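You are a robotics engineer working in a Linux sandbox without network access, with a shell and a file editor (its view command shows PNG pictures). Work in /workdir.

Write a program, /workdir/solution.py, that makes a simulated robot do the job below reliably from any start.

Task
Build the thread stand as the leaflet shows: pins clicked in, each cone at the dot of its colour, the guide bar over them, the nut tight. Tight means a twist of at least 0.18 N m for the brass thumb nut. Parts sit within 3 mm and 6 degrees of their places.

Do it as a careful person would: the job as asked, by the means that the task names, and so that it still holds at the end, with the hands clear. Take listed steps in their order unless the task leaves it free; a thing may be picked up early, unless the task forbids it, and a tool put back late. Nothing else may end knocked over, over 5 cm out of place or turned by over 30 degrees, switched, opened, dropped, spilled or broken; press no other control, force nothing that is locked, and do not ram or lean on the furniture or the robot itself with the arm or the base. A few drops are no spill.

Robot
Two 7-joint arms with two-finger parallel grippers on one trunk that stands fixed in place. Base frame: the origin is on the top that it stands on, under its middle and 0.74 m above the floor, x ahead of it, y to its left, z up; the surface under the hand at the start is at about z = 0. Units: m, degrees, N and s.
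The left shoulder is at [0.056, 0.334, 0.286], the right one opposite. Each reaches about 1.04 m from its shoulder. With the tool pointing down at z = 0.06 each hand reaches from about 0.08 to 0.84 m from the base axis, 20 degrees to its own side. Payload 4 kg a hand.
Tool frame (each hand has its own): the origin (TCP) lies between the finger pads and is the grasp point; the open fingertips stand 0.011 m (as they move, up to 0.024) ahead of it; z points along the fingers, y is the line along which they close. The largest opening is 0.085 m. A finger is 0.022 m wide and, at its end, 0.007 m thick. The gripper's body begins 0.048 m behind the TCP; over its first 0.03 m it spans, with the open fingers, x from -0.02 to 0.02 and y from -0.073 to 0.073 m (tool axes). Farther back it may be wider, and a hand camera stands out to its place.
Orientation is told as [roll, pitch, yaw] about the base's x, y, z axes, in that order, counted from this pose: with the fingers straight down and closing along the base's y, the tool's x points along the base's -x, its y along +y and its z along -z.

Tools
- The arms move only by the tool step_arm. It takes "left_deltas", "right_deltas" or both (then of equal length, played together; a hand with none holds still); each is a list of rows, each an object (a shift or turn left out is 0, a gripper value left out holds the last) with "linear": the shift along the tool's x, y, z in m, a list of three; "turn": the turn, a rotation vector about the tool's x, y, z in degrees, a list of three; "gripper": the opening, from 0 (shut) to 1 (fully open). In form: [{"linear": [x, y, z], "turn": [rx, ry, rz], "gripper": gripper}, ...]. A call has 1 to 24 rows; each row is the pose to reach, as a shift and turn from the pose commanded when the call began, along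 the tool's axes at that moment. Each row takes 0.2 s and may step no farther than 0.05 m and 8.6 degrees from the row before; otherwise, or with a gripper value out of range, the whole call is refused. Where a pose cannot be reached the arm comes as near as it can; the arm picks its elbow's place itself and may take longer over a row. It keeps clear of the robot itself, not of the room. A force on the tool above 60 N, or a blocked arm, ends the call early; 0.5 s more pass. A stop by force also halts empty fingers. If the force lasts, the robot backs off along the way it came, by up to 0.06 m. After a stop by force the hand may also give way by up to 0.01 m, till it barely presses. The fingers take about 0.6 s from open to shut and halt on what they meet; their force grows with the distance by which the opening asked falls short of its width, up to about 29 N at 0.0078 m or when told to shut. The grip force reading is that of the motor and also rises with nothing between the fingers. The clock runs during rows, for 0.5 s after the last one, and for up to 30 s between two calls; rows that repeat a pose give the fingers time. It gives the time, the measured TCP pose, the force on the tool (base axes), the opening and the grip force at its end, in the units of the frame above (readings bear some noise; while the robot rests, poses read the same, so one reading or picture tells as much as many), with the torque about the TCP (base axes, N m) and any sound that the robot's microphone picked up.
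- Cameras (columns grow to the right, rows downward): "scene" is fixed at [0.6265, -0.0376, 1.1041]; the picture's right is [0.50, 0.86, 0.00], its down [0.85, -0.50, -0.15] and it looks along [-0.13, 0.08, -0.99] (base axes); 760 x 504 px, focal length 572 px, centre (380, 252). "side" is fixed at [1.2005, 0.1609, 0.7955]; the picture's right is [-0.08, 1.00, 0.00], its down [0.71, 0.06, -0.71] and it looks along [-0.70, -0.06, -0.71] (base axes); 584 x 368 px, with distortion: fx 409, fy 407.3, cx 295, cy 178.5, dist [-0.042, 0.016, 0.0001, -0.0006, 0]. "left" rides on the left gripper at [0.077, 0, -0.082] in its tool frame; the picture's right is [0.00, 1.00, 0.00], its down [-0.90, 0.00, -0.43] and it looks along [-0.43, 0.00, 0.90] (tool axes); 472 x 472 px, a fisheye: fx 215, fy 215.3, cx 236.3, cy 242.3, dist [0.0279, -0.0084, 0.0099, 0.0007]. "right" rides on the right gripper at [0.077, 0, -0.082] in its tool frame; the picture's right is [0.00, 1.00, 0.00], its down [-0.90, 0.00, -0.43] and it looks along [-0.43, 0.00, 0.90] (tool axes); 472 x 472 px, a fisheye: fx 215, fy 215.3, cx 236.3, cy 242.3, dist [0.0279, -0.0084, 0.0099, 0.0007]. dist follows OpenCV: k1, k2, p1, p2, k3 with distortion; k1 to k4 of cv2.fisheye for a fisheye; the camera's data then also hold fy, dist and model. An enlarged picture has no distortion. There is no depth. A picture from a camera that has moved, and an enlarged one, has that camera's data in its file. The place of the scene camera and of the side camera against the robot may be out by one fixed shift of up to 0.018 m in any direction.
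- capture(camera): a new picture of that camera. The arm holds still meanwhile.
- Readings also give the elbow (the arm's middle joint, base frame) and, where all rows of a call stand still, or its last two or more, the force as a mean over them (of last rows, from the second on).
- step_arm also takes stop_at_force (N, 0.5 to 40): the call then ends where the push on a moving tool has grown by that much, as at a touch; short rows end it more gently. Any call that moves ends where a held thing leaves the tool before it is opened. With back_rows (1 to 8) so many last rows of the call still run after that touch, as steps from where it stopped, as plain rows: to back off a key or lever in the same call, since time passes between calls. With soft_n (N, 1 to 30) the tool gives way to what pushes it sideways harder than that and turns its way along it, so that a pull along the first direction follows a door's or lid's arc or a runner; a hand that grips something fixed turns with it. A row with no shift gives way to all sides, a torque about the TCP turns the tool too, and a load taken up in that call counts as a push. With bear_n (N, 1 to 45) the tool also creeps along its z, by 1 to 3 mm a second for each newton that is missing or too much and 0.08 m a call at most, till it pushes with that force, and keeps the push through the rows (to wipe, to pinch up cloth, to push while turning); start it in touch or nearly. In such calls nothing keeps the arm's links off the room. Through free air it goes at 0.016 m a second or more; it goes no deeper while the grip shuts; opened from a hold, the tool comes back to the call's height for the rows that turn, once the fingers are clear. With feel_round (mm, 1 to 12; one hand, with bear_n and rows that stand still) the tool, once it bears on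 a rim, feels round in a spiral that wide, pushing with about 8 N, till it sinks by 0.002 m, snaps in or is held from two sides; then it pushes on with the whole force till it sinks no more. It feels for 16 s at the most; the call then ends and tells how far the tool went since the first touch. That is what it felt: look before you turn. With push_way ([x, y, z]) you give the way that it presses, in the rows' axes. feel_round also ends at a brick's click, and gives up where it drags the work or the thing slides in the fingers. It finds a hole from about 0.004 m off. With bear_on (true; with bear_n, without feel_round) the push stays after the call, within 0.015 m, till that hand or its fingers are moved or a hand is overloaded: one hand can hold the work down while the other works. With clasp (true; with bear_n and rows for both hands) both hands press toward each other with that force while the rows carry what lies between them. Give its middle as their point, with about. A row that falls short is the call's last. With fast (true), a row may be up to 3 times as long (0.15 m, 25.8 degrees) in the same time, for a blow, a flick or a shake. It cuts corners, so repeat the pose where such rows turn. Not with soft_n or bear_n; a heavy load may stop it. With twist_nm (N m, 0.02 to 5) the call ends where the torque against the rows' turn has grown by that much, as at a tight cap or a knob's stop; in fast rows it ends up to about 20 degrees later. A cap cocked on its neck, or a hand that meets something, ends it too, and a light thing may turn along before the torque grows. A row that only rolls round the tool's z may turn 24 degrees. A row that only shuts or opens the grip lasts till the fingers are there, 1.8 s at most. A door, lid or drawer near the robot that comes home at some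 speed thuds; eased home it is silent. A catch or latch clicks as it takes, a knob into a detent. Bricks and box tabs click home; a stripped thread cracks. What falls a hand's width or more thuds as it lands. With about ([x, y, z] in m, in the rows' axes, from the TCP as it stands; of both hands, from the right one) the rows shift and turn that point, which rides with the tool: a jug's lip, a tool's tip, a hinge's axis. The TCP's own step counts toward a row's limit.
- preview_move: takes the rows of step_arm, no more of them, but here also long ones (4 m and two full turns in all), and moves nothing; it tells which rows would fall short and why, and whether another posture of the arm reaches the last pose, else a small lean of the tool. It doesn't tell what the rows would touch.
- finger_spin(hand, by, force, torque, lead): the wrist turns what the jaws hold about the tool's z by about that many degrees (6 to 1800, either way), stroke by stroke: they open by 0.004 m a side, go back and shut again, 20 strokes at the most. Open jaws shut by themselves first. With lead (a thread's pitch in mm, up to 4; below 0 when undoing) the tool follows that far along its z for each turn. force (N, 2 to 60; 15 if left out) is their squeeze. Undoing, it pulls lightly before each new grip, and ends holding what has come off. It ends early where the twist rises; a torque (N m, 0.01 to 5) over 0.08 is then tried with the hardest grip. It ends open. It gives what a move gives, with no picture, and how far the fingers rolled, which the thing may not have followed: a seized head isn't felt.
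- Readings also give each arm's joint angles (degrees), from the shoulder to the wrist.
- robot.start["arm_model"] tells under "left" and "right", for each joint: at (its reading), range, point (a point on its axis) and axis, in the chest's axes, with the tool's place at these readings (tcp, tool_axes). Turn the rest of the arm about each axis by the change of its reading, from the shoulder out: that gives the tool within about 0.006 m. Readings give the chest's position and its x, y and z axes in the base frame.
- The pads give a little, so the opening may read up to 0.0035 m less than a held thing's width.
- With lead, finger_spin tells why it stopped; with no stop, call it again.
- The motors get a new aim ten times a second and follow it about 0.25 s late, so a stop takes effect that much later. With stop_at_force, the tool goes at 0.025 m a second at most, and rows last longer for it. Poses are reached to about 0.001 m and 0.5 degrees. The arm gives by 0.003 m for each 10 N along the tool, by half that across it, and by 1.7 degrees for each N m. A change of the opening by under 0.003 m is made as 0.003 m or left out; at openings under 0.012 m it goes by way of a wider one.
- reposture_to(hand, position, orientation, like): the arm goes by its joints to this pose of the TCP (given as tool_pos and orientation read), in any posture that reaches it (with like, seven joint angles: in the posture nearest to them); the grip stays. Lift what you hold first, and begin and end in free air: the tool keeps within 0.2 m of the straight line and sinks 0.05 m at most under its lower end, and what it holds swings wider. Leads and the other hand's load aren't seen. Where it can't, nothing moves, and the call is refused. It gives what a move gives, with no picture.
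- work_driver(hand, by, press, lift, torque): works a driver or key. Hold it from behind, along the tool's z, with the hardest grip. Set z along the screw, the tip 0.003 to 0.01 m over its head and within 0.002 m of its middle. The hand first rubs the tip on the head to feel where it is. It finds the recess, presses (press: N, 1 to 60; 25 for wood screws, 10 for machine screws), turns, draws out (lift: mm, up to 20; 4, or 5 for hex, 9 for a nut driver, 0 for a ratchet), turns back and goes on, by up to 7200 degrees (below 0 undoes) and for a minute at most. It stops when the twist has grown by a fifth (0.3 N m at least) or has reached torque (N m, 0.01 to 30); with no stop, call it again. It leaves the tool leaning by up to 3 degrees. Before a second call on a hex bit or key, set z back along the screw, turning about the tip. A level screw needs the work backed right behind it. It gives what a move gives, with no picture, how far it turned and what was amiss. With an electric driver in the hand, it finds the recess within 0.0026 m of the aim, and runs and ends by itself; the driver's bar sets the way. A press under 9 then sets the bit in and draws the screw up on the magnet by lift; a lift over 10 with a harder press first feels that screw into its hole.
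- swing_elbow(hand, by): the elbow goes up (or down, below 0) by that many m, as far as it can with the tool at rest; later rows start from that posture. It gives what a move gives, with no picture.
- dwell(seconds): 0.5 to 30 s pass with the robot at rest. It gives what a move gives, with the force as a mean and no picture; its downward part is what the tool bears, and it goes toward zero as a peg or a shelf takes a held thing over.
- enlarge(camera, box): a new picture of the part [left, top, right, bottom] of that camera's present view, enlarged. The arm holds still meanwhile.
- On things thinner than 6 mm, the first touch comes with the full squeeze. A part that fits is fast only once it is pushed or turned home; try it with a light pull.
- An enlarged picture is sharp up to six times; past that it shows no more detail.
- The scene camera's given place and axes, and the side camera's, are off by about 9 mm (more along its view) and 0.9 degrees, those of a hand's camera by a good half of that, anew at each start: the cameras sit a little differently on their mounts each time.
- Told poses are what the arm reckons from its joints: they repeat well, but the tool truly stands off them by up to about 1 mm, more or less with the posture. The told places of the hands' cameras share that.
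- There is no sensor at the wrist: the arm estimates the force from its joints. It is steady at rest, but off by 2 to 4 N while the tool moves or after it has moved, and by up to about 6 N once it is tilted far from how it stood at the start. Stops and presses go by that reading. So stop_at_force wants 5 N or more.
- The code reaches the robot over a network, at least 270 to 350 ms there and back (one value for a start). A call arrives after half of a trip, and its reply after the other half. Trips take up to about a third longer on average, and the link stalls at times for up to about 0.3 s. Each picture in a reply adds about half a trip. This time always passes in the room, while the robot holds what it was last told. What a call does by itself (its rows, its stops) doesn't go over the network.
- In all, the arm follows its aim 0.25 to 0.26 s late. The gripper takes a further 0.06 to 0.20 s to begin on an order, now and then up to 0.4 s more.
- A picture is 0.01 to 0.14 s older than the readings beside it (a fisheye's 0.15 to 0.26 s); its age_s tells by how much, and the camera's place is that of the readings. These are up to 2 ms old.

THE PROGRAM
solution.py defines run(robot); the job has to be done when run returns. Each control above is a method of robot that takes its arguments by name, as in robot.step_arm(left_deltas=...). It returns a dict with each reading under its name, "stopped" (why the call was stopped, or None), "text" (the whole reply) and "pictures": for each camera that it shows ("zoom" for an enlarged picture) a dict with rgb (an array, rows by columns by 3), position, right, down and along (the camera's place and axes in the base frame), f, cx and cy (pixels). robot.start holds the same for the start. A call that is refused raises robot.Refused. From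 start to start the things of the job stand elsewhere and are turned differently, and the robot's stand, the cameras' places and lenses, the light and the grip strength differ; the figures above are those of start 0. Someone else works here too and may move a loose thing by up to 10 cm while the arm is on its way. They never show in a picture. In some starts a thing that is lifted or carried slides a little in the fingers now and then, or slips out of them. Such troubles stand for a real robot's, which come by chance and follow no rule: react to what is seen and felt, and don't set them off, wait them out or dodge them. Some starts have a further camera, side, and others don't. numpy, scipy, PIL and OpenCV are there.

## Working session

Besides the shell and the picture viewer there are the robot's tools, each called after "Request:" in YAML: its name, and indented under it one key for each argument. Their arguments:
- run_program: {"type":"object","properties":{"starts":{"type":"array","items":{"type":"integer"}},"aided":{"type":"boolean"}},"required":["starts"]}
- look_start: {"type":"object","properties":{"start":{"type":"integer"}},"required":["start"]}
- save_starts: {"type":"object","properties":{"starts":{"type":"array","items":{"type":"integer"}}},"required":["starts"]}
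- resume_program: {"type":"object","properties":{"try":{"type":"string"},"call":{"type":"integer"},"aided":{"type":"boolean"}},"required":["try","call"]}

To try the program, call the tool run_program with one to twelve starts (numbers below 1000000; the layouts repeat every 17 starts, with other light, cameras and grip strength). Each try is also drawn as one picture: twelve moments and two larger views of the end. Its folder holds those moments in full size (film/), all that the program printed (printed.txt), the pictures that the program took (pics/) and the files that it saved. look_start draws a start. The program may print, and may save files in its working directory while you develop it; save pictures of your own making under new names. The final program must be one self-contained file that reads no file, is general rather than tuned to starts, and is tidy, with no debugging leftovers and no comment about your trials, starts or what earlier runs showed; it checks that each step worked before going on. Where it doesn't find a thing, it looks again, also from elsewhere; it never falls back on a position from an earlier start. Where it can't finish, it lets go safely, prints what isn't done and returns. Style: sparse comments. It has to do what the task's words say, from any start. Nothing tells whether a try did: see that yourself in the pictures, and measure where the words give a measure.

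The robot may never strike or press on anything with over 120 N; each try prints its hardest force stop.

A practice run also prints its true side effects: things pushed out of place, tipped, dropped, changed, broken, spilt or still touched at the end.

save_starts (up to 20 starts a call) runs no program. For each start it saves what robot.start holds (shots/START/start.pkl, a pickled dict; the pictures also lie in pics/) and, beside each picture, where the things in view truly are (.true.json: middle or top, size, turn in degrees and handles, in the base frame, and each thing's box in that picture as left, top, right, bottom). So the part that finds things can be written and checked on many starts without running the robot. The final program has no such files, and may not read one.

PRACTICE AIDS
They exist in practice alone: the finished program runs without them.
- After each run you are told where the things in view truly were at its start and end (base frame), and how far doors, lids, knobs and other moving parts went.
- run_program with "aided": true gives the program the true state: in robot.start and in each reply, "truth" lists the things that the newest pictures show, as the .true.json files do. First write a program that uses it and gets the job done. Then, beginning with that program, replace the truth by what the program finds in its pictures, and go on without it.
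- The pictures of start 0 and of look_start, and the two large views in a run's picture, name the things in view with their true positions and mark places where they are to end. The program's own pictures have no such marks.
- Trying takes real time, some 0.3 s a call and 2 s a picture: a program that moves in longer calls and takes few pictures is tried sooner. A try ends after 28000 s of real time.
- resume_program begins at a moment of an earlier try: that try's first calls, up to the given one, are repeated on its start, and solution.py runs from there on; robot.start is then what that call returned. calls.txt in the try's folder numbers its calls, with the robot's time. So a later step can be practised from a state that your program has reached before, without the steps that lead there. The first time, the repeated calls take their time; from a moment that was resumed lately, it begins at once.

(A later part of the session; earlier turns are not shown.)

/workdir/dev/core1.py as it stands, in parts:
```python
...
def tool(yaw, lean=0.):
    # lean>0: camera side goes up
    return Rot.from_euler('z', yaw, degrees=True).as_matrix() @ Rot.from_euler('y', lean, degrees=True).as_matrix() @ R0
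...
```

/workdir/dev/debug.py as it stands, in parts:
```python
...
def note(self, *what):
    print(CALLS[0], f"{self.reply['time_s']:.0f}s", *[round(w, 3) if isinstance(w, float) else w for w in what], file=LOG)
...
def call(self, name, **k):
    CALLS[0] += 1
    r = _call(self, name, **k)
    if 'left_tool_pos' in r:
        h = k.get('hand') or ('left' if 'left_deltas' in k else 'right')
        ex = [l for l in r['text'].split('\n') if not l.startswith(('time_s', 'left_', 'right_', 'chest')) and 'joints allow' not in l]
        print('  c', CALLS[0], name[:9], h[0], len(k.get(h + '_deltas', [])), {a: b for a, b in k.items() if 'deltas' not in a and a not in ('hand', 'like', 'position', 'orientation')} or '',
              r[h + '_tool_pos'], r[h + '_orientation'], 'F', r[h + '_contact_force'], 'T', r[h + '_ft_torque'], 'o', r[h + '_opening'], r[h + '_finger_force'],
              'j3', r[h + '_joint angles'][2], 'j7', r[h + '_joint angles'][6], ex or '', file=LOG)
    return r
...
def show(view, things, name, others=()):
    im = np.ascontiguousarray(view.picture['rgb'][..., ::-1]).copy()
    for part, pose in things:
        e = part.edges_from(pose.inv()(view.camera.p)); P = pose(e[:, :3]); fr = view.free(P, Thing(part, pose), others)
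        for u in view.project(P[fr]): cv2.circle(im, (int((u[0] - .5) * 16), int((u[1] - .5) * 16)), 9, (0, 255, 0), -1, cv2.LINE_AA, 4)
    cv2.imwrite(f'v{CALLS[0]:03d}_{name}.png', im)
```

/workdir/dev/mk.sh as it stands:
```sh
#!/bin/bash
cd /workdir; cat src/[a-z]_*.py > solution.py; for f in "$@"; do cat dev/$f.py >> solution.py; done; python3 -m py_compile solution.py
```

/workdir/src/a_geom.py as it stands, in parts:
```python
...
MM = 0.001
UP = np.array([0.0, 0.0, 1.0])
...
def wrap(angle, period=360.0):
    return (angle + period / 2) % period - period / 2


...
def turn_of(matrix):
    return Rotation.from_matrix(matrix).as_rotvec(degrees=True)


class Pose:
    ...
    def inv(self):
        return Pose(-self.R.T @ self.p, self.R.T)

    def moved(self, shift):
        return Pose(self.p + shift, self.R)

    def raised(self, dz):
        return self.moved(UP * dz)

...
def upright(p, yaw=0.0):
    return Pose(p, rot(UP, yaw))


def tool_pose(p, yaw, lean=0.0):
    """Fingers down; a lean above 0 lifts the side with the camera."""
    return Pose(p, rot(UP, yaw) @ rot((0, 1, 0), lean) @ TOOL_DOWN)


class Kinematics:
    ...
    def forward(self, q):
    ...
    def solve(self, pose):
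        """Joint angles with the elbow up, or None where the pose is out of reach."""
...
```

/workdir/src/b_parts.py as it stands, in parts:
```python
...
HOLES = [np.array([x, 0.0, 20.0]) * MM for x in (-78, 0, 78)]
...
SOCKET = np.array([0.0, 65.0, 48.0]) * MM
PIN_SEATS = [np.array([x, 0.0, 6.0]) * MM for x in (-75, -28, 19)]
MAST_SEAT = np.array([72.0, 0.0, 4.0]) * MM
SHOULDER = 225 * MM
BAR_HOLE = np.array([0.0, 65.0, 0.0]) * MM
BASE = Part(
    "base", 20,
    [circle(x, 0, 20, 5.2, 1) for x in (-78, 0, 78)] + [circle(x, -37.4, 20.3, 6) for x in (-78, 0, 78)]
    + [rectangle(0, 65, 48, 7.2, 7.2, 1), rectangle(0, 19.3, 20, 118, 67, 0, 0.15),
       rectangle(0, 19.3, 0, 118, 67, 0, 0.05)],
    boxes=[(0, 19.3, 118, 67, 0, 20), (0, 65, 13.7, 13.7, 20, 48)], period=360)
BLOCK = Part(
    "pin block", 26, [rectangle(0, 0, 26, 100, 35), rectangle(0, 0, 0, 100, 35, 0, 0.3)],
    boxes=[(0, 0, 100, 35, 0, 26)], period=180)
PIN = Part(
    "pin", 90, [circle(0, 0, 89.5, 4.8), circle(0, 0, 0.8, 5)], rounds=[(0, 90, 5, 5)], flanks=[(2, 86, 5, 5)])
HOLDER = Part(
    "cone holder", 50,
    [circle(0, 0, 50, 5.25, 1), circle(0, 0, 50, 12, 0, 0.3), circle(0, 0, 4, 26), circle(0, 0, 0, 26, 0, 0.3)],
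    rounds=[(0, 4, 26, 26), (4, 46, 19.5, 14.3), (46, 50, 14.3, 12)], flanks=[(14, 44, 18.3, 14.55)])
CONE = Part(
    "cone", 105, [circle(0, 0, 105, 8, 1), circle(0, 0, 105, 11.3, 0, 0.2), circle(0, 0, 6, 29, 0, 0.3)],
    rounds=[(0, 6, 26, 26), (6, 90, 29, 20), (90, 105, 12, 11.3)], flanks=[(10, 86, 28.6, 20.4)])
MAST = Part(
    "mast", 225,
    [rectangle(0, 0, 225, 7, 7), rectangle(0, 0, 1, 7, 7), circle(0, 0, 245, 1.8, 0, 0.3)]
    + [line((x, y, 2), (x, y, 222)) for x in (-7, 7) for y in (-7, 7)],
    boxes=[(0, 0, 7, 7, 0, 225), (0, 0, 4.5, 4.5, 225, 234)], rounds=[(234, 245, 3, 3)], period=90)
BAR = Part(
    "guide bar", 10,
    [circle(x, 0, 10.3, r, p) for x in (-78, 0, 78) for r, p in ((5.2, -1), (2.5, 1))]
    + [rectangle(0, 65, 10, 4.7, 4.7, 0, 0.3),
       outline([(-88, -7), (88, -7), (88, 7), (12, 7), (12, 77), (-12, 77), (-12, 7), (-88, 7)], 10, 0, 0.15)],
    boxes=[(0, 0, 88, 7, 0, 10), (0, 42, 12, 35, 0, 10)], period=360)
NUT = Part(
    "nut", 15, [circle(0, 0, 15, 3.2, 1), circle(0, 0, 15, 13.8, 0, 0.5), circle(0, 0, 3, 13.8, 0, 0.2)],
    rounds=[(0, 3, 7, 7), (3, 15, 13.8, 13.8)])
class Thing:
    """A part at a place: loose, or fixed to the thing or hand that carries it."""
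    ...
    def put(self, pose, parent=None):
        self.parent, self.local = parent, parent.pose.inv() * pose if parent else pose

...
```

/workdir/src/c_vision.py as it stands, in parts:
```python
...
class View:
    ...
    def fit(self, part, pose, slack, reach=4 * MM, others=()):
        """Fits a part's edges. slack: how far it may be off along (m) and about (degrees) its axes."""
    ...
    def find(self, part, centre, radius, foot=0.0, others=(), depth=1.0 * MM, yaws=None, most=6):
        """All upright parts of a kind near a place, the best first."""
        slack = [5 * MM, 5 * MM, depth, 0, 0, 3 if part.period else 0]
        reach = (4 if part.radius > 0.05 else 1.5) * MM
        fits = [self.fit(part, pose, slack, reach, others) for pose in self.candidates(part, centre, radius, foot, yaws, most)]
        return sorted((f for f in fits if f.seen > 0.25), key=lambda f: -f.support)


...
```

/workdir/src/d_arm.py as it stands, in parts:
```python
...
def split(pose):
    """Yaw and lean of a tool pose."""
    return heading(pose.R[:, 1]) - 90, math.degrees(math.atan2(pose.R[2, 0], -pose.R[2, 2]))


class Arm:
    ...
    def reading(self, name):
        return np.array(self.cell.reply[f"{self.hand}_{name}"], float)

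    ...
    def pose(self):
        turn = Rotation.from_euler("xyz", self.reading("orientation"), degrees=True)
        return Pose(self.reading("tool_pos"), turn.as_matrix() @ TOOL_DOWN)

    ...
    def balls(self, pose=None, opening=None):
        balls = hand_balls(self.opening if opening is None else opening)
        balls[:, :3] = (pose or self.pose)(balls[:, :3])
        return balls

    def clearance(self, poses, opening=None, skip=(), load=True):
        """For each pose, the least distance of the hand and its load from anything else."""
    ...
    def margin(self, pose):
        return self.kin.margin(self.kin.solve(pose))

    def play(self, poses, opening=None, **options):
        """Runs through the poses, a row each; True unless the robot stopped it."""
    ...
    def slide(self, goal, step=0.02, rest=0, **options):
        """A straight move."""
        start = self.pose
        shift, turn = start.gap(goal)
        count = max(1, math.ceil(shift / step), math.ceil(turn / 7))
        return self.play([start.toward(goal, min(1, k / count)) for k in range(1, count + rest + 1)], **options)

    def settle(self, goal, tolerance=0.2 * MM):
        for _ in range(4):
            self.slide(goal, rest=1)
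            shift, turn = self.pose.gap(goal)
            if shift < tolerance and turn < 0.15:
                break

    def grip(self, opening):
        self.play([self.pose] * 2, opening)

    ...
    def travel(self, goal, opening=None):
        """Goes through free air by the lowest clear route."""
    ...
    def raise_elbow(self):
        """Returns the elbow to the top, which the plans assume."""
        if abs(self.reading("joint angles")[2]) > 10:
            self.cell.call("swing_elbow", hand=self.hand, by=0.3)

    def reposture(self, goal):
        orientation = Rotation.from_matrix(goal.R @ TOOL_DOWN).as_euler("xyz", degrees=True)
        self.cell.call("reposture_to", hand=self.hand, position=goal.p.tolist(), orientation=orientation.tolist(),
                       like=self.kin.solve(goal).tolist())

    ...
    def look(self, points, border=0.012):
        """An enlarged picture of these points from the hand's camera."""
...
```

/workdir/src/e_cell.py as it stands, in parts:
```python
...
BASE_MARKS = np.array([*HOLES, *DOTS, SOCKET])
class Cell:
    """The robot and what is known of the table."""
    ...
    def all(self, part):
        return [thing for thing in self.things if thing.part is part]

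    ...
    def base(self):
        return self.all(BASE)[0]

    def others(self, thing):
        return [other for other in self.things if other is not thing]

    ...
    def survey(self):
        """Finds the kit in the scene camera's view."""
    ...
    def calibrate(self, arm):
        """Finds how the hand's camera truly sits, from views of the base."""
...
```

View /workdir/tmp/m.png

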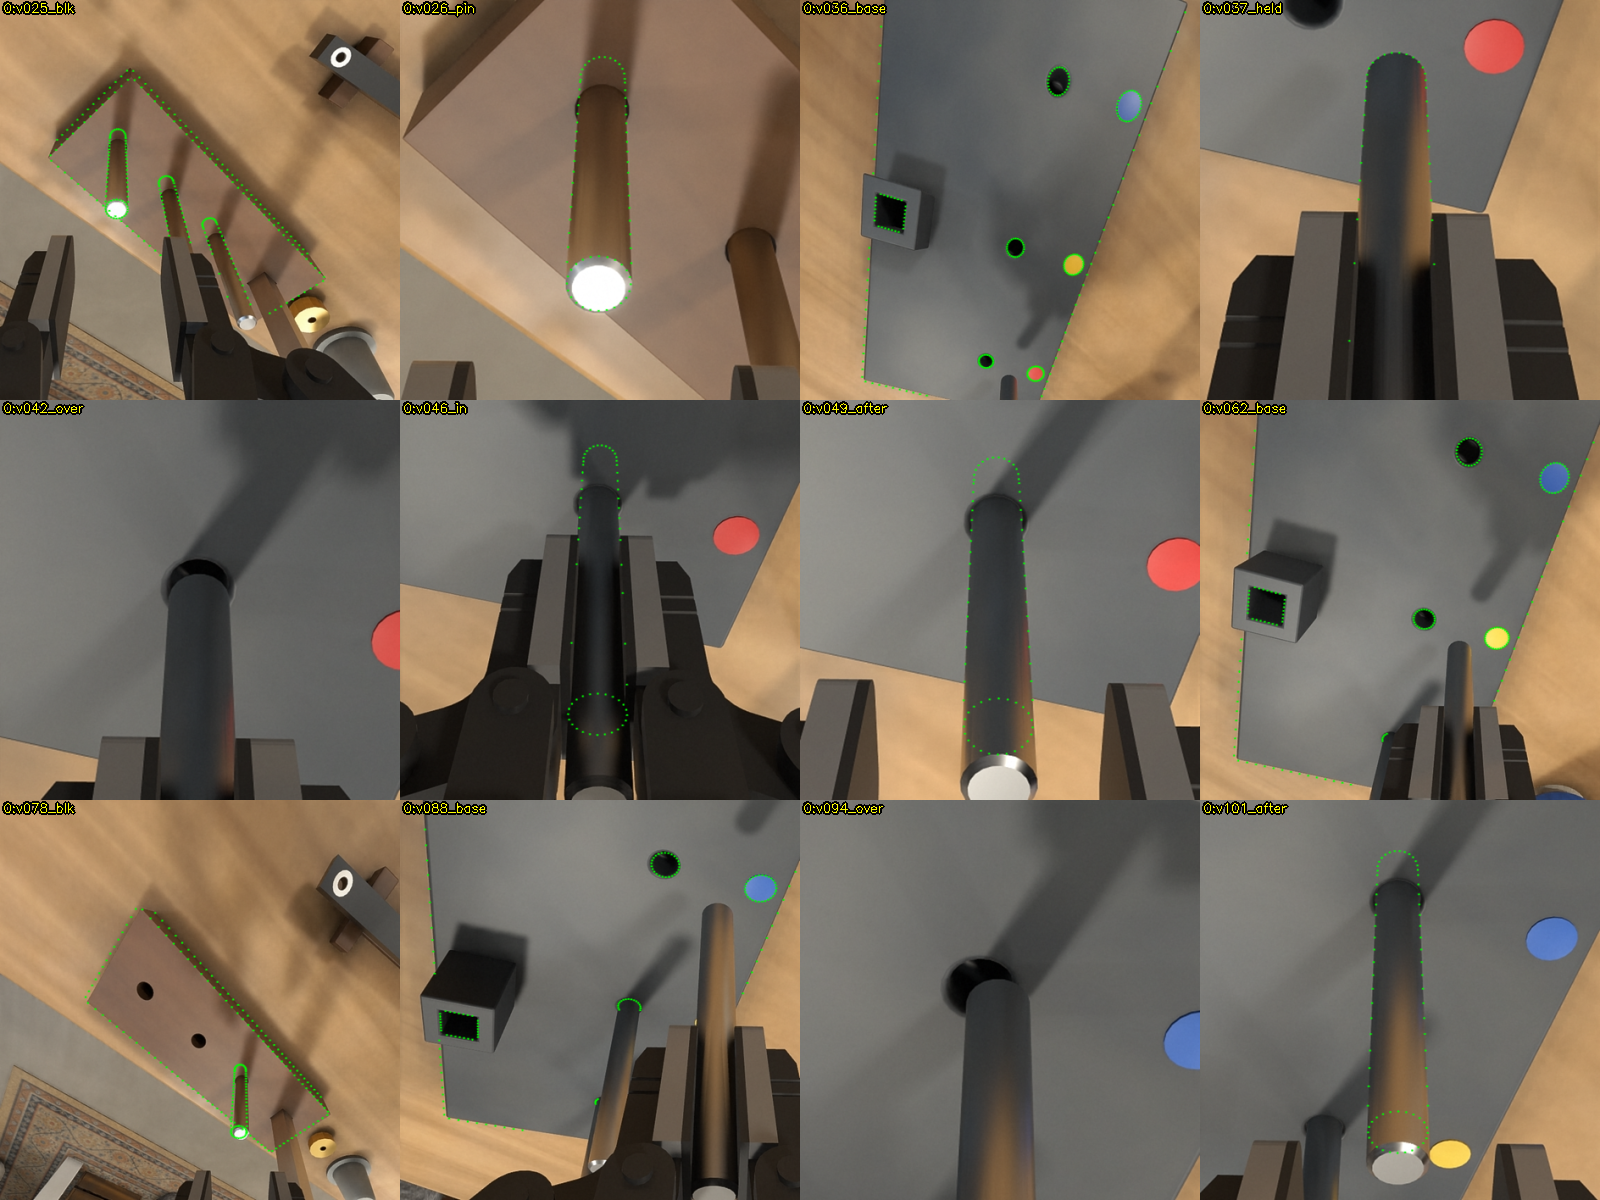

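```bash
cd /workdir && python3 - <<'EOF'
s=open('src/d_arm.py').read()
a=s.index("    def settle("); b=s.index("    def grip(")
s=s[:a]+'''    def settle(self, goal, point=(0, 0, 0), tolerance=0.4 * MM):
        """Goes to a pose and trims the place of one point that rides with the tool."""
        self.slide(goal, rest=1)
        for _ in range(3):
            miss = goal(point) - self.pose(point)
            if np.linalg.norm(miss * [1, 1, 0.4]) < tolerance:
                break
            self.slide(self.pose.moved(0.7 * miss), rest=1)

'''+s[b:]
s=s.replace('''        if abs(self.reading("joint angles")[2]) > 10:
            self.cell.call("swing_elbow", hand=self.hand, by=0.3)
''','''        joints = self.kin.solve(self.pose)
        if joints is not None and np.linalg.norm(self.kin.forward(joints)[1][3] - self.reading("elbow")) > 0.06:
            self.cell.call("swing_elbow", hand=self.hand, by=0.3)
''')
open('src/d_arm.py','w').write(s)
s=open('dev/debug.py').read()
s=s.replace("""'j3', r[h + '_joint angles'][2], 'j7', r[h + '_joint angles'][6], ex or ''""","""'q', *[round(q) for q in r[h + '_joint angles']], 'ez', round(r[h + '_elbow'][2], 2), [e[:150] for e in ex] or ''""")
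s=s.replace("'position', 'orientation')}","'position', 'orientation', 'push_way')}")
open('dev/debug.py','w').write(s)
EOF
cat > dev/x2.py <<'EOF'
HOLD={PIN:([0,0,78],10),HOLDER:([0,0,42],36),CONE:([0,0,88],46),MAST:([0,0,218],14),BAR:([0,35,22],24),NUT:([0,0,26],28)}
def plan(c,thing,seat,arms,leans=(0,-12,12,-25,25,-35,35)):
    point,width=HOLD[thing.part]; point=np.array(point)*MM; op=(width+22)*MM
    spins={MAST:range(0,360,90),BAR:(90,270)}.get(thing.part,range(0,360,20))
    best=None
    for arm in arms:
      for lean in leans:
        loc=[tool_pose(point,s,lean) for s in spins]
        def score(frame,up):
            P=[frame*l for l in loc]
            m=np.array([min(arm.margin(p),arm.margin(p.raised(up))) for p in P]); cl=arm.clearance(P,op,skip=[thing])
            return np.where((m>3)&(cl>0.0005),np.minimum(m,35)+np.minimum(cl,.02)*1000,-999)
        a,b=score(thing.pose,.07),score(seat,.08)
        if thing.part is BAR: i=j=(a+b).argmax()
        else: i,j=a.argmax(),b.argmax()
        s=a[i]+b[j]-abs(lean)*1.2
        if best is None or s>best[0]: best=s,arm,loc[i],seat*loc[j]
    c.note('plan',thing,best[0],best[1].hand,split(thing.pose*best[2]),split(best[3]))
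    return best[1:]+(op,)
def box(t): return t.pose(t.part.balls[:,:3])
def pick(c,arm,thing,local,op):
    arm.travel((thing.pose*local).raised(.08),op); arm.raise_elbow()
    root=thing.parent or thing
    v=arm.look(box(root),.02)
    f=v.find(root.part,root.pose.p,.025,root.pose.p[2],c.others(root),yaws=root.pose.yaw+np.arange(-5,6,2.5) if root.part.period else None)
    c.note('refind',root,[((x.pose.p-root.pose.p)/MM,round(x.support,2),round(x.seen,2)) for x in f])
    root.put(upright([*f[0].pose.p[:2],root.pose.p[2]],f[0].pose.yaw if root.part.period else root.pose.yaw)); show(v,[(root.part,root.pose)],'find',c.others(root))
    if root is not thing:
        v=arm.look(box(thing),.01); f=v.fit(thing.part,thing.pose,[.003,.003,.0005,1,1,1],3*MM,c.others(thing)); show(v,[(thing.part,f.pose)],'fit',c.others(thing))
        c.note('fit',(f.pose.p-thing.pose.p)/MM,f.pose.tilt,f.support,f.seen); thing.put(f.pose,root)
    G=thing.pose*local
    arm.slide(G.raised(.012)); arm.settle(G); arm.grip(0); thing.put(thing.pose,arm); arm.held=thing
    arm.slide(arm.pose.raised(.04),.01)
def aimat(c,arm,thing,seat,goal,depth):
    arm.travel(goal.raised(depth+.03).moved(goal.R[:,1]*(thing.part.radius+.012 if thing.part in(PIN,MAST,HOLDER,NUT) else 0))); arm.raise_elbow()
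    b=c.base
    v=arm.look(b.pose(BASE_MARKS),.03); f=v.fit(BASE,b.pose,[.003,.003,.001,0,0,1],3*MM,c.others(b)); c.note('base',(f.pose.p-b.pose.p)/MM,f.pose.yaw,f.support,f.seen,f.spread/MM); b.put(f.pose); show(v,[(BASE,f.pose)],'base',c.others(b))
    held(c,arm,thing)
def held(c,arm,thing):
    v=arm.look(box(thing),.008); f=v.fit(thing.part,v.tool*thing.local,[.002,.002,.002,2,2,2 if thing.part.period else 0],3*MM); show(v,[(thing.part,f.pose)],'held')
    new=v.tool.inv()*f.pose; d=thing.local.inv()*new; c.note('held',new.p/MM,'change',d.p/MM,turn_of(d.R),f.support,f.seen,f.spread/MM if f.spread is not None else None)
    if f.support>.5: thing.local=new
def insert(c,arm,thing,seatl,goal,depth,off=0,over=.003):
    seat=c.base.pose*seatl
    yaw=(goal*thing.local).yaw
    seat=upright(seat.p,seat.yaw+round(wrap(yaw-seat.yaw)/thing.part.period)*thing.part.period if thing.part.period else yaw)
    G=(seat*thing.local.inv()); G=G.moved(G.R[:,1]*off)
    foot=thing.local(BAR_HOLE if thing.part is BAR else [0,0,0])
    arm.slide(G.raised(depth+.012)); arm.settle(G.raised(depth+.004),foot)
    def at(): c.note('at',(arm.pose(foot)-seat(BAR_HOLE if thing.part is BAR else [0,0,0]))/MM,thing.pose.tilt); return (thing.pose.p-seat.p)[2]
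    at(); v=arm.look([arm.pose(foot)],.03); show(v,[],'over')
    down=lambda: arm.slide(arm.pose.moved(G(foot)-arm.pose(foot)).raised(-over),.004,stop_at_force=7)
    down(); z=at()
    if z>depth-.003:
        arm.play([arm.pose]*3,bear_n=10,feel_round=4,push_way=(arm.pose.R.T@-UP).tolist()); z=at()
        if z>.002: down(); at()
def let_go(c,arm,thing,op):
    v=arm.look(box(thing),.02); show(v,[],'in')
    thing.put(upright(thing.pose.p,thing.pose.yaw),c.base); arm.held=None; arm.grip(op)
    arm.slide(arm.pose.raised(.09))
    v=arm.look(box(thing),.02); f=v.fit(thing.part,thing.pose,[.001,.001,.005,1,1,1],4*MM,c.others(thing)); show(v,[(thing.part,f.pose)],'after',c.others(thing))
    c.note('after',c.base.pose.inv()(f.pose.p)/MM,f.pose.tilt,f.support,f.seen)
def run(robot):
    c=Cell(robot); L,R=c.arms
    c.call('step_arm',**{a.hand+'_deltas':[dict(linear=(a.pose.R.T@UP*(.42-a.pose.p[2])*i/5).tolist()) for i in range(1,6)] for a in c.arms})
    c.note(list(c.reply), L.kin.low, L.kin.high)
    for a in c.arms: a.reposture(a.park_pose)
    c.survey()
    blk=c.all(BLOCK)[0]
    if blk.pose.R[0,0]<0: blk.put(blk.pose*upright([0,0,0],180))
    pins=[Thing(PIN,Pose(p),blk) for p in PIN_SEATS]; mast=Thing(MAST,Pose(MAST_SEAT),blk); c.things+=pins+[mast]
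    p0=c.base.pose.p.copy()
    L.travel(tool_pose([*c.base.pose.p[:2],.44],180))
    c.calibrate(L); d=c.base.pose.p-p0; d[2]=0
    for t in c.things:
        if t.parent is None and t is not c.base: t.put(t.pose.moved(d))
    c.berth=.03
    cones={t.colour:t for t in c.all(CONE)}
    jobs=[(p,h-UP*.014,.014,0) for p,h in zip(pins,HOLES)]+[(t,h,.076,o) for t,h,o in zip(c.all(HOLDER),HOLES,(0,.001,.002))]+[(cones[k],h+UP*.004,.072,0) for k,h in zip(('red','yellow','blue'),HOLES)]
    jobs+=[(mast,SOCKET-UP*.04,.04,0)]
    for thing,at,depth,off in jobs:
        arm,local,goal,op=plan(c,thing,c.base.pose*Pose(at),[L])
        pick(c,arm,thing,local,op); aimat(c,arm,thing,Pose(at),goal,depth); insert(c,arm,thing,Pose(at),goal,depth,off,.008 if thing is mast else .003)
        if thing.part is PIN:
            arm.play([arm.pose]*5,bear_n=18,push_way=(arm.pose.R.T@-UP).tolist()); c.note(c.reply)if thing is pins[0] else 0
        let_go(c,arm,thing,op)
        if thing is not mast: thing.local.p[:]=at
    bar,nut=c.all(BAR)[0],c.all(NUT)[0]
    top=mast.local.p[2]+SHOULDER
    at=np.array([0,0,top])
    arm,local,goal,op=plan(c,bar,c.base.pose*Pose(at),[L])
    pick(c,arm,bar,local,op); aimat(c,arm,bar,Pose(at),goal,.02); insert(c,arm,bar,Pose(at),goal,.02); let_go(c,arm,bar,op)
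    at=np.array([0,.065,top+.01])
    arm,local,goal,op=plan(c,nut,c.base.pose*Pose(at),[L],(0,))
    pick(c,arm,nut,local,op); aimat(c,arm,nut,Pose(at),goal,.01); insert(c,arm,nut,Pose(at),goal,.01,0,-.004) 
    for i in range(4):
        r=c.call('finger_spin',hand='left',by=1800,lead=1.0,torque=.25); c.note(r['text'])
        v=arm.look(box(nut),.03); show(v,[],'spin')
        if r['stopped']: break
    let_go(c,arm,nut,op)
EOF
dev/mk.sh debug x2
```

```text
(no output)
```

Request:
run_program:
  starts: [0]

```text
start 0: the program ran to its end; ended at 765 s after 303 calls; force stops 0; side effects: none; picture: runs/010_start0/film.png
truly, at the start (base frame, m): thread stand base middle [0.371, 0.191, 0.024], turned 160.0 degrees; cone holder middle [0.467, -0.033, 0.025], turned -41.0 degrees; red thread cone middle [0.694, 0.425, 0.053], turned 64.0 degrees; cone holder middle [0.687, 0.234, 0.025], turned 174.0 degrees; yellow thread cone middle [0.424, 0.378, 0.053], turned 50.0 degrees; cone holder middle [0.791, 0.291, 0.025], turned 64.0 degrees; blue thread cone middle [0.536, 0.278, 0.053], turned 39.0 degrees; square mast middle [0.363, -0.12, 0.127], turned 40.0 degrees; thread guide bar middle [0.224, -0.007, 0.019], turned 55.0 degrees; spool pin middle [0.25, -0.215, 0.051], turned 40.0 degrees; spool pin middle [0.286, -0.185, 0.051], turned 40.0 degrees; spool pin middle [0.322, -0.154, 0.051], turned 40.0 degrees; brass thumb nut middle [0.414, -0.073, 0.008], turned -39.0 degrees; pin block middle [0.308, -0.167, 0.013], turned 40.0 degrees; wooden rest middle [0.23, -0.012, 0.007], turned 55.0 degrees; black thread cone middle [0.612, 0.35, 0.053], turned 45.0 degrees
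truly, at the end (base frame, m): thread stand base middle [0.371, 0.191, 0.024], turned 160.0 degrees; cone holder middle [0.377, 0.208, 0.045], turned -100.0 degrees; red thread cone middle [0.45, 0.183, 0.078], turned 164.0 degrees; cone holder middle [0.451, 0.182, 0.045], turned 54.0 degrees; yellow thread cone middle [0.376, 0.209, 0.078], turned 51.0 degrees; cone holder middle [0.305, 0.235, 0.045], turned 151.0 degrees; blue thread cone middle [0.304, 0.235, 0.078], turned 159.0 degrees; square mast middle [0.356, 0.149, 0.143], turned 161.0 degrees; thread guide bar middle [0.368, 0.178, 0.25], turned 158.0 degrees; spool pin middle [0.451, 0.182, 0.054], turned 167.0 degrees; spool pin middle [0.378, 0.209, 0.051], turned 161.0 degrees; spool pin middle [0.304, 0.235, 0.051], turned 166.0 degrees; brass thumb nut middle [0.357, 0.15, 0.263], turned -151.0 degrees; wooden rest middle [0.23, -0.012, 0.007], turned 55.0 degrees
```

```bash
cd /workdir && grep -v '^  c' runs/010_start0/log.txt | cut -c1-330 | head -130; grep -E 'heard|stopped|bear_n' runs/010_start0/log.txt | grep '^  c' | sed -E 's/stopped in row ([0-9]+).*as much as was asked.*/STOP \1/' | cut -c1-330
```

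```text
1 2s ['stopped', 'text', 'time_s', 'left_tool_pos', 'left_orientation', 'left_contact_force', 'left_ft_torque', 'left_opening', 'left_finger_force', 'left_joint angles', 'left_elbow', 'right_tool_pos', 'right_orientation', 'right_contact_force', 'right_ft_torque', 'right_opening', 'right_finger_force', 'right_joint angles', 'rig
23 63s calibrated left [ 0.53 -3.67 -6.9 ] [-0.07  0.12  0.21] [377.54 208.6   -0.04] 160.337 8 [[-0.04  0.01 -0.03 -0.13  0.15  0.3 ]
 [-0.02  0.1  -0.08 -0.34  0.19  0.41]
 [ 0.09  0.05  0.11 -0.4   0.02  0.28]
 [ 0.01  0.11 -0.09 -0.3   0.38  1.03]
 [ 0.14 -0.15 -0.17  0.6  -0.1  -0.48]
 [ 0.03 -0.1   0.18  0.02 -0.66 -0.4 ]
 [-0.05  0.08 -0.07  0.27  0.01 -0.97]
 [-0.17 -0.11  0.16  0.27  0.01 -0.18]]
23 63s plan pin 107.916 left (39.56438231116047, 0.0) (-199.66258237370133, 0.0)
26 72s refind pin block [(array([ 3.93, -1.32, -0.45]), np.float64(0.91), np.float64(0.67)), (array([-3.46, -7.55, -0.14]), np.float64(0.66), np.float64(0.69)), (array([16.89,  9.58, -0.28]), np.float64(0.64), np.float64(0.67)), (array([1.06, 1.45, 0.24]), np.float64(0.37), np.float64(0.64)), (array([-5.94, -3.96,  0.02]), np.fl
27 72s fit [ 0.05  0.12 -0.18] 0.452 0.942 0.612
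35 89s base [0.3  0.35 0.11] 160.408 0.878 0.474 [0.18 0.12 0.3  0.   0.   1.62]
36 89s held [-0.23 -0.24 78.2 ] change [ 0.45 -0.54 -0.52] [ 0.21 -0.    0.  ] 0.738 0.718 [0.47 0.07 0.99 1.7  6.81 0.  ]
39 94s at [ 0.23  0.01 17.64] 0.4
41 96s at [0.13 0.01 4.44] 0.4
42 98s {'stopped': None, 'text': "time_s: 97.9\nleft_tool_pos: [0.453, 0.1808, 0.0869]\nleft_orientation: [-0.5, -0.2, 160.3]\nleft_contact_force: [-1.5, 2.1, 17.3]\nleft_mean force: [-1.29, 1.76, 14.2]\nleft_ft_torque: [-0.07, 0.34, 0.07]\nleft_opening: 0.0099\nleft_finger_force: 28.9\nleft_joint angles: [25.7, 32.2, 6.6, 109.1
46 102s after [-79.46   0.36   7.28] 0.552 0.911 0.659
46 102s plan pin 95.809 left (40.04985034602686, 0.0) (-199.59226119534935, -3.5253573374197235e-09)
49 111s refind pin block [(array([ 0.22, -0.05, -0.29]), np.float64(0.85), np.float64(0.61)), (array([-12.64, -10.86,   0.15]), np.float64(0.56), np.float64(0.61)), (array([15.65, 12.92, -0.01]), np.float64(0.54), np.float64(0.6)), (array([ 12.54, -15.62,  -0.  ]), np.float64(0.37), np.float64(0.68)), (array([-2.46,  3.98,  0.11
50 111s fit [-0.07  0.15 -0.16] 0.392 0.942 0.612
58 128s base [-0.22 -0.33 -0.06] 160.438 0.939 0.712 [0.09 0.08 0.2  0.   0.   1.1 ]
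59 128s held [-0.17 -0.07 79.03] change [ 0.23 -0.25 -0.36] [-0.02 -0.07  0.  ] 0.803 0.718 [0.32 0.07 0.65 1.26 4.73 0.  ]
64 135s at [-0.13 -0.21 18.07] 0.092
66 138s at [-0.3  -0.06  3.76] 0.162
71 144s after [-0.46 -0.03  4.1 ] 0.161 0.889 0.635
71 144s plan pin 74.116 left (40.038457525126745, -25.0) (-199.5620313698091, -25.000000008302646)
74 153s refind pin block [(array([-0.15, -0.06, -0.03]), np.float64(0.79), np.float64(0.74)), (array([14.14, 12.03, -0.13]), np.float64(0.53), np.float64(0.77)), (array([-15.04, -12.68,  -0.13]), np.float64(0.52), np.float64(0.74)), (array([  9.15, -16.92,   0.18]), np.float64(0.51), np.float64(0.74)), (array([ 7.97, -9.64,  0.1
75 153s fit [ 0.01 -0.08 -0.05] 0.446 0.904 0.612
82 168s base [0.04 0.12 0.08] 160.348 0.999 0.608 [0.19 0.18 0.4  0.   0.   2.86]
83 168s held [33.11 -0.19 70.41] change [ 0.08 -0.08  0.45] [0.4 1.2 0. ] 0.849 0.624 [ 0.45  0.09  0.56  2.31 15.82  0.  ]
87 174s at [-0.06  0.07 18.03] 0.149
89 177s at [-0.03  0.13  4.13] 0.057
94 183s after [78.15  0.05  3.93] 0.197 0.852 0.635
94 183s plan cone holder 96.663 left (40.00000000000003, 0.0) (-79.65221971169012, 1.2557500854010438e-08)
96 189s refind cone holder [(array([ 0.74,  3.11, -0.07]), np.float64(0.8), np.float64(0.85))]
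107 211s base [-0.56 -0.18 -0.17] 160.403 0.821 0.769 [0.12 0.11 0.26 0.   0.   1.14]
108 211s held [-0.38 -0.6  41.99] change [ 1.23 -0.3   0.11] [ 0.01 -0.8   0.  ] 0.87 0.734 [0.12 0.1  0.23 3.27 3.58 0.  ]
111 216s at [-0.13  0.22 79.48] 0.126
113 218s at [ 0.77 -0.58 79.38] 0.126
114 231s at [-0.31 -0.85  0.19] 0.688
118 235s after [-78.22   0.76  20.91] 0.452 0.793 0.734
118 235s plan cone holder 86.861 left (5.684341886080802e-14, 0.0) (-59.59724819265131, 2.5620501396773378e-08)
122 248s refind cone holder [(array([1.96, 0.35, 0.29]), np.float64(0.87), np.float64(0.86))]
130 269s base [ 0.18 -0.03 -0.07] 160.338 0.795 0.652 [0.07 0.1  0.23 0.   0.   1.2 ]
131 269s held [-0.45 -0.11 42.12] change [ 0.38 -0.24  0.08] [ 0.18 -0.27 -0.  ] 0.791 0.734 [0.16 0.08 0.23 1.98 4.24 0.  ]
136 276s at [ 0.59  1.14 80.44] 0.225
138 278s at [ 0.69  0.94 75.84] 0.225
139 290s at [ 0.15 -0.6   0.53] 0.721
143 294s after [-0.2   0.77 20.83] 0.513 0.926 0.751
143 294s plan cone holder 68.384 left (40.00000000000003, -25.0) (-219.6616342757309, -25.000000020847406)
146 304s refind cone holder [(array([0.53, 4.56, 0.09]), np.float64(0.77), np.float64(0.85))]
156 323s base [0.38 0.34 0.35] 160.333 0.984 0.503 [0.09 0.14 0.24 0.   0.   1.3 ]
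157 323s held [17.35 -0.36 37.76] change [ 0.63 -0.18 -0.15] [ 0.   -0.06 -0.  ] 0.625 0.804 [0.22 0.18 0.09 3.05 3.43 0.  ]
162 330s at [-1.41 -1.94 79.86] 0.266
164 332s at [-1.86 -0.89 75.76] 0.224
165 350s at [ 0.32 -1.19 75.56] 0.312
166 351s at [ 1.   -0.99 75.46] 0.493
170 355s after [76.62  0.87 95.95] 0.332 0.126 0.844
170 355s plan red cone 110.0 left (60.00000000000003, 0.0) (-199.66676806780373, -9.111644720512316e-09)
172 360s refind red cone [(array([-1.55,  4.47,  0.55]), np.float64(0.84), np.float64(0.92))]
181 376s base [-0.09 -0.57 -0.42] 160.446 0.955 0.284 [0.16 0.11 0.32 0.   0.   1.42]
182 376s held [ 1.61  0.11 87.3 ] change [-0.31 -0.62  0.59] [-0.05  0.32 -0.  ] 0.73 0.881 [0.26 0.41 0.21 3.71 2.48 0.  ]
184 380s at [-0.07  0.11 75.72] 0.361
186 385s at [0.03 0.11 2.22] 0.361
190 389s after [-77.99  -0.24  26.63] 0.308 0.818 0.928
190 389s plan yellow cone 94.356 left (-200.0, -12.0) (-199.5536297931394, -12.000000010346175)
192 392s refind yellow cone [(array([-1.7 ,  1.53,  0.59]), np.float64(0.85), np.float64(0.92))]
198 403s base [0.1  0.54 0.21] 160.4 0.966 0.441 [0.1  0.09 0.28 0.   0.   1.24]
199 403s held [19.01 -0.72 86.24] change [ 1.22 -0.1   0.39] [-0.11 -0.22  0.  ] 0.741 0.881 [0.56 0.27 0.19 2.43 4.64 0.  ]
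202 408s at [ 0.29  0.02 76.1 ] 0.302
204 413s at [-0.21  0.02  1.7 ] 0.302
208 417s after [ 0.18  0.3  26.43] 0.274 0.853 0.925
208 417s plan blue cone 84.451 left (40.00000000000003, 0.0) (-199.59953298890656, -1.3534384968503172e-08)
211 425s refind blue cone [(array([-1.22,  2.18,  0.53]), np.float64(0.79), np.float64(0.92))]
219 440s base [-0.09 -0.1   0.4 ] 160.32 0.964 0.591 [0.08 0.08 0.28 0.   0.   1.09]
220 440s held [ 0.64  0.12 87.79] change [-0.   -0.26  0.61] [ 0.07  0.08 -0.  ] 0.77 0.862 [0.41 0.34 0.22 3.13 3.69 0.  ]
223 445s at [-0.01 -0.1  76.83] 0.214
225 450s at [ 1.09 -0.29  1.23] 0.214
229 454s after [77.03  0.14 26.05] 0.335 0.809 0.925
229 454s plan mast 108.183 left (40.23686110129566, 0.0) (-199.68002960919478, -9.51972961813996e-09)
232 461s refind pin block [(array([-0.01,  0.15, -0.07]), np.float64(0.9), np.float64(0.74)), (array([11.86, 10.1 ,  0.52]), np.float64(0.65), np.float64(0.72)), (array([ 15.07, -18.07,  -0.2 ]), np.float64(0.51), np.float64(0.74)), (array([-5.84,  7.17, -0.51]), np.float64(0.46), np.float64(0.73)), (array([  8.61, -24.58,  -0.0
233 461s fit [0.16 0.48 0.08] 0.109 0.86 0.471
242 478s base [-0.28 -0.14 -0.45] 160.428 0.993 0.299 [0.14 0.13 0.45 0.   0.   1.63]
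243 478s held [  1.28  -0.48 217.85] change [-0.34 -0.25  0.17] [-0.03 -0.02 -0.01] 0.846 0.476 [ 0.28  0.22  0.56  1.1   2.41 23.95]
248 485s at [ 0.38 -0.26 43.92] 0.368
250 488s at [ 0.96 -0.13 12.22] 0.409
254 493s after [-0.73 65.09 21.49] 0.106 0.924 0.461
254 493s plan guide bar 88.811 left (-215.48714083289408, 0.0) (-109.57191915695103, 3.4745347090610614e-08)
256 497s refind guide bar [(array([ 2.25, -1.35, -0.02]), np.float64(1.0), np.float64(1.0))]
263 511s base [ 0.62 -0.1   0.43] 160.336 0.929 0.506 [0.08 0.07 0.39 0.   0.   1.07]
264 511s held [34.83 -0.14 22.96] change [-0.11 -0.   -0.2 ] [ 0.02  0.14 -0.22] 0.972 0.996 [ 0.25  0.23  0.26 12.23  5.73  3.65]
266 514s at [-0.18  0.1  24.13] 0.159
268 517s at [ 0.23 -0.58 -0.66] 0.225
272 521s after [ -0.32   0.49 242.73] 0.052 0.055 0.974
272 521s plan nut 86.53 left (1.4210854715202004e-14, 0.0) (-99.66381064684742, 3.890102398426001e-08)
276 534s refind nut [(array([ 2.13, -0.36, -0.11]), np.float64(0.95), np.float64(0.91))]
286 555s base [-0.34  0.28 -0.21] 160.316 0.994 0.467 [0.09 0.08 0.42 0.   0.   1.13]
287 555s held [-0.55 -0.28 25.5 ] change [ 0.17 -0.38 -0.1 ] [-0.06  0.2   0.  ] 0.784 0.885 [0.42 0.1  0.38 6.8  7.57 0.  ]
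289 559s at [ 0.12 -0.08 13.73] 0.31
291 561s at [ 0.02 -0.48  9.73] 0.31
292 578s at [ 4.57 -2.04  4.13] 0.671
293 580s at [ 1.03 -0.76  3.93] 0.401
294 644s time_s: 643.9
left_tool_pos: [0.3584, 0.1486, 0.2823]
left_orientation: [0.3, 0.2, 0.2]
left_contact_force: [-1.5, -0.6, 1.5]
left_mean force: [-1.54, -0.85, 1.24]
left_ft_torque: [0.08, -0.21, 0.04]
left_opening: 0.0407
left_finger_force: 0.0
left_joint angles: [8.6, 9.3, -26.3, 102.2, 4.6, 69.8, 143.5]
left_elbow: [0.126, 0.326, 0.7011]
right_tool_pos: [0.2894, -0.6577, 0.4401]
right_orientation: [-0.2, -0.1, 125.3]
right_contact_force: [0.0, 0.7, -1.0]
right_mean force: [0.03, 0.62, -1.02]
right_ft_torque: [0.01, 0.06, 0.14]
right_opening: 0.0851
right_finger_force: 0.0
right_joint angles: [-52.7, 12.4, 3.6, 67.9, -0.9, 99.8, 1.4]
right_elbow: [0.1109, -0.4051, 0.6969]
chest position: [-0.0, -0.0001, 0.2857]
chest axes: [[1.0, 0.0, 0.0], [0.0, 1.0, 0.0], [0.0, 0.0, 1.0]]
fingers rolled: 980.0
strokes: 6
296 705s time_s: 704.6
left_tool_pos: [0.3576, 0.148, 0.2798]
left_orientation: [0.3, 0.2, -9.8]
left_contact_force: [0.0, -0.8, 0.4]
  c 41 step_arm l 6 {'stop_at_force': 7} [0.4517, 0.1816, 0.0887] [-0.6, -0.3, 160.4] F [0.5, 0.5, -0.6] T [-0.03, 0.01, 0.06] o 0.0099 28.9 q 26 32 7 109 -5 39 3 ez 0.64 ["STOP 6
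  c 42 step_arm l 5 {'bear_n': 18} [0.453, 0.1808, 0.0869] [-0.5, -0.2, 160.3] F [-1.5, 2.1, 17.3] T [-0.07, 0.34, 0.07] o 0.0099 28.9 q 26 32 7 109 -5 39 3 ez 0.64 
  c 66 step_arm l 6 {'stop_at_force': 7} [0.3772, 0.2081, 0.0888] [-0.3, 0.1, 160.6] F [1.1, -0.6, -3.1] T [0.04, 0.01, 0.07] o 0.0099 28.8 q 26 25 6 124 -4 31 3 ez 0.67 ["STOP 6
  c 67 step_arm l 5 {'bear_n': 18} [0.3784, 0.208, 0.0845] [-0.3, 0.0, 160.6] F [-2.0, 1.9, 16.8] T [-0.09, 0.32, 0.04] o 0.0099 28.8 q 25 26 6 124 -4 30 3 ez 0.67 ['heard: snap']
  c 89 step_arm l 6 {'stop_at_force': 7} [0.3055, 0.2343, 0.088] [-0.1, -26.3, 160.2] F [1.9, 0.5, -4.0] T [-0.08, 0.12, 0.16] o 0.0099 28.6 q 27 34 9 115 -5 58 5 ez 0.63 ["STOP 6
  c 90 step_arm l 5 {'bear_n': 18} [0.3057, 0.2342, 0.0841] [-0.1, -26.5, 160.2] F [-1.3, 1.1, 18.1] T [0.0, 0.09, 0.11] o 0.0099 29.2 q 27 35 9 114 -5 58 5 ez 0.63 ['heard: snap']
  c 113 step_arm l 21 {'stop_at_force': 7} [0.4514, 0.1817, 0.1413] [0.8, 0.7, -79.7] F [1.2, 1.0, 0.8] T [-0.11, 0.1, 0.08] o 0.0353 29.4 q 32 26 14 107 -7 47 -114 ez 0.66 ["STOP 3
  c 114 step_arm l 3 {'bear_n': 10, 'feel_round': 4} [0.4504, 0.181, 0.0621] [0.8, 1.3, -79.8] F [0.0, 2.3, 2.4] T [-0.24, -0.1, 0.04] o 0.0353 28.9 q 31 35 12 111 -10 35 -112 ez 0.63 ['the left tool went since the first touch: [-0.0008, -0.0008, -0.0794]']
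  c 138 step_arm l 21 {'stop_at_force': 7} [0.3784, 0.21, 0.1378] [-0.7, 0.3, -59.4] F [-0.5, 0.0, 0.0] T [0.06, -0.09, -0.06] o 0.035 29.2 q 32 19 14 120 -7 42 -133 ez 0.68 ["STOP 3
  c 139 step_arm l 3 {'bear_n': 10, 'feel_round': 4} [0.3775, 0.2079, 0.0625] [0.1, 0.7, -58.5] F [0.5, 0.3, 0.9] T [-0.03, 0.12, 0.07] o 0.035 28.4 q 31 29 13 125 -12 27 -130 ez 0.65 ['the left tool went since the first touch: [-0.0006, -0.0015, 0.0002]', 'stopped in row 3 (left hand): it sank and bears again, or is held from t
  c 164 step_arm l 21 {'stop_at_force': 7} [0.3021, 0.2339, 0.1375] [-0.1, -24.7, 140.3] F [-0.2, 1.3, -0.5] T [-0.05, 0.07, 0.15] o 0.0331 28.6 q 21 27 -9 114 9 64 4 ez 0.66 ["STOP 3
  c 165 step_arm l 3 {'bear_n': 10, 'feel_round': 4} [0.3043, 0.2335, 0.1373] [-0.2, -24.8, 141.0] F [0.5, 0.0, 4.3] T [0.2, 0.27, 0.16] o 0.0331 28.7 q 21 27 -8 114 9 64 4 ez 0.66 ['the left tool went since the first touch: [0.0009, 0.0004, 0.0]']
  c 166 step_arm l 20 {'stop_at_force': 7} [0.3049, 0.2336, 0.1372] [-0.4, -24.8, 140.9] F [0.3, -0.4, -1.2] T [0.1, 0.1, 0.12] o 0.0331 28.6 q 21 27 -8 114 9 64 4 ez 0.66 ["STOP 2
  c 186 step_arm l 20 {'stop_at_force': 7} [0.4499, 0.1819, 0.1133] [-0.6, -0.4, 160.1] F [0.5, 2.0, 0.7] T [-0.18, 0.18, 0.03] o 0.0433 28.5 q 16 30 -7 108 6 44 -6 ez 0.65 ["STOP 20
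  c 204 step_arm l 20 {'stop_at_force': 7} [0.3765, 0.2086, 0.114] [0.1, -11.9, 160.3] F [0.5, -1.4, 0.7] T [0.23, 0.11, 0.07] o 0.0429 29.0 q 15 29 -8 111 4 52 -5 ez 0.66 ["STOP 20
  c 225 step_arm l 20 {'stop_at_force': 7} [0.3048, 0.2345, 0.1134] [-0.3, -0.2, 160.4] F [0.6, 0.4, 1.4] T [-0.01, 0.24, 0.1] o 0.0429 28.2 q 19 14 -3 135 2 31 -4 ez 0.69 ["STOP 20
  c 250 step_arm l 13 {'stop_at_force': 7} [0.3543, 0.1483, 0.238] [0.2, 0.3, 160.5] F [0.5, -0.4, -0.6] T [0.23, -0.02, 0.16] o 0.0141 29.0 q 37 9 6 110 -1 60 -10 ez 0.7 ["STOP 10
  c 291 step_arm l 3 {'stop_at_force': 7} [0.3561, 0.1479, 0.2906] [0.1, -0.7, -99.9] F [-0.2, 0.2, 0.8] T [0.0, 0.05, 0.04] o 0.0277 28.4 q 63 7 36 104 -5 71 -105 ez 0.7 ["STOP 3
  c 292 step_arm l 3 {'bear_n': 10, 'feel_round': 4} [0.3609, 0.1462, 0.285] [-0.5, -0.5, -100.2] F [-0.9, 1.6, 6.4] T [0.13, 0.24, 0.01] o 0.0274 28.6 q 61 8 35 103 -6 71 -104 ez 0.7 ['the left tool went since the first touch: [0.0043, -0.0012, -0.0057]']
  c 298 finger_sp l 0 {'by': 1800, 'lead': 1.0, 'torque': 0.25} [0.3558, 0.1485, 0.2789] [-0.1, -0.2, 96.4] F [-0.2, 0.0, 0.2] T [0.04, 0.04, 0.02] o 0.0388 0.0 q -11 13 -51 103 11 70 40 ez 0.7 ['fingers rolled: 483.0', 'strokes: 5', 'stopped: the twist at the wrist rose to the torque asked for']
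```

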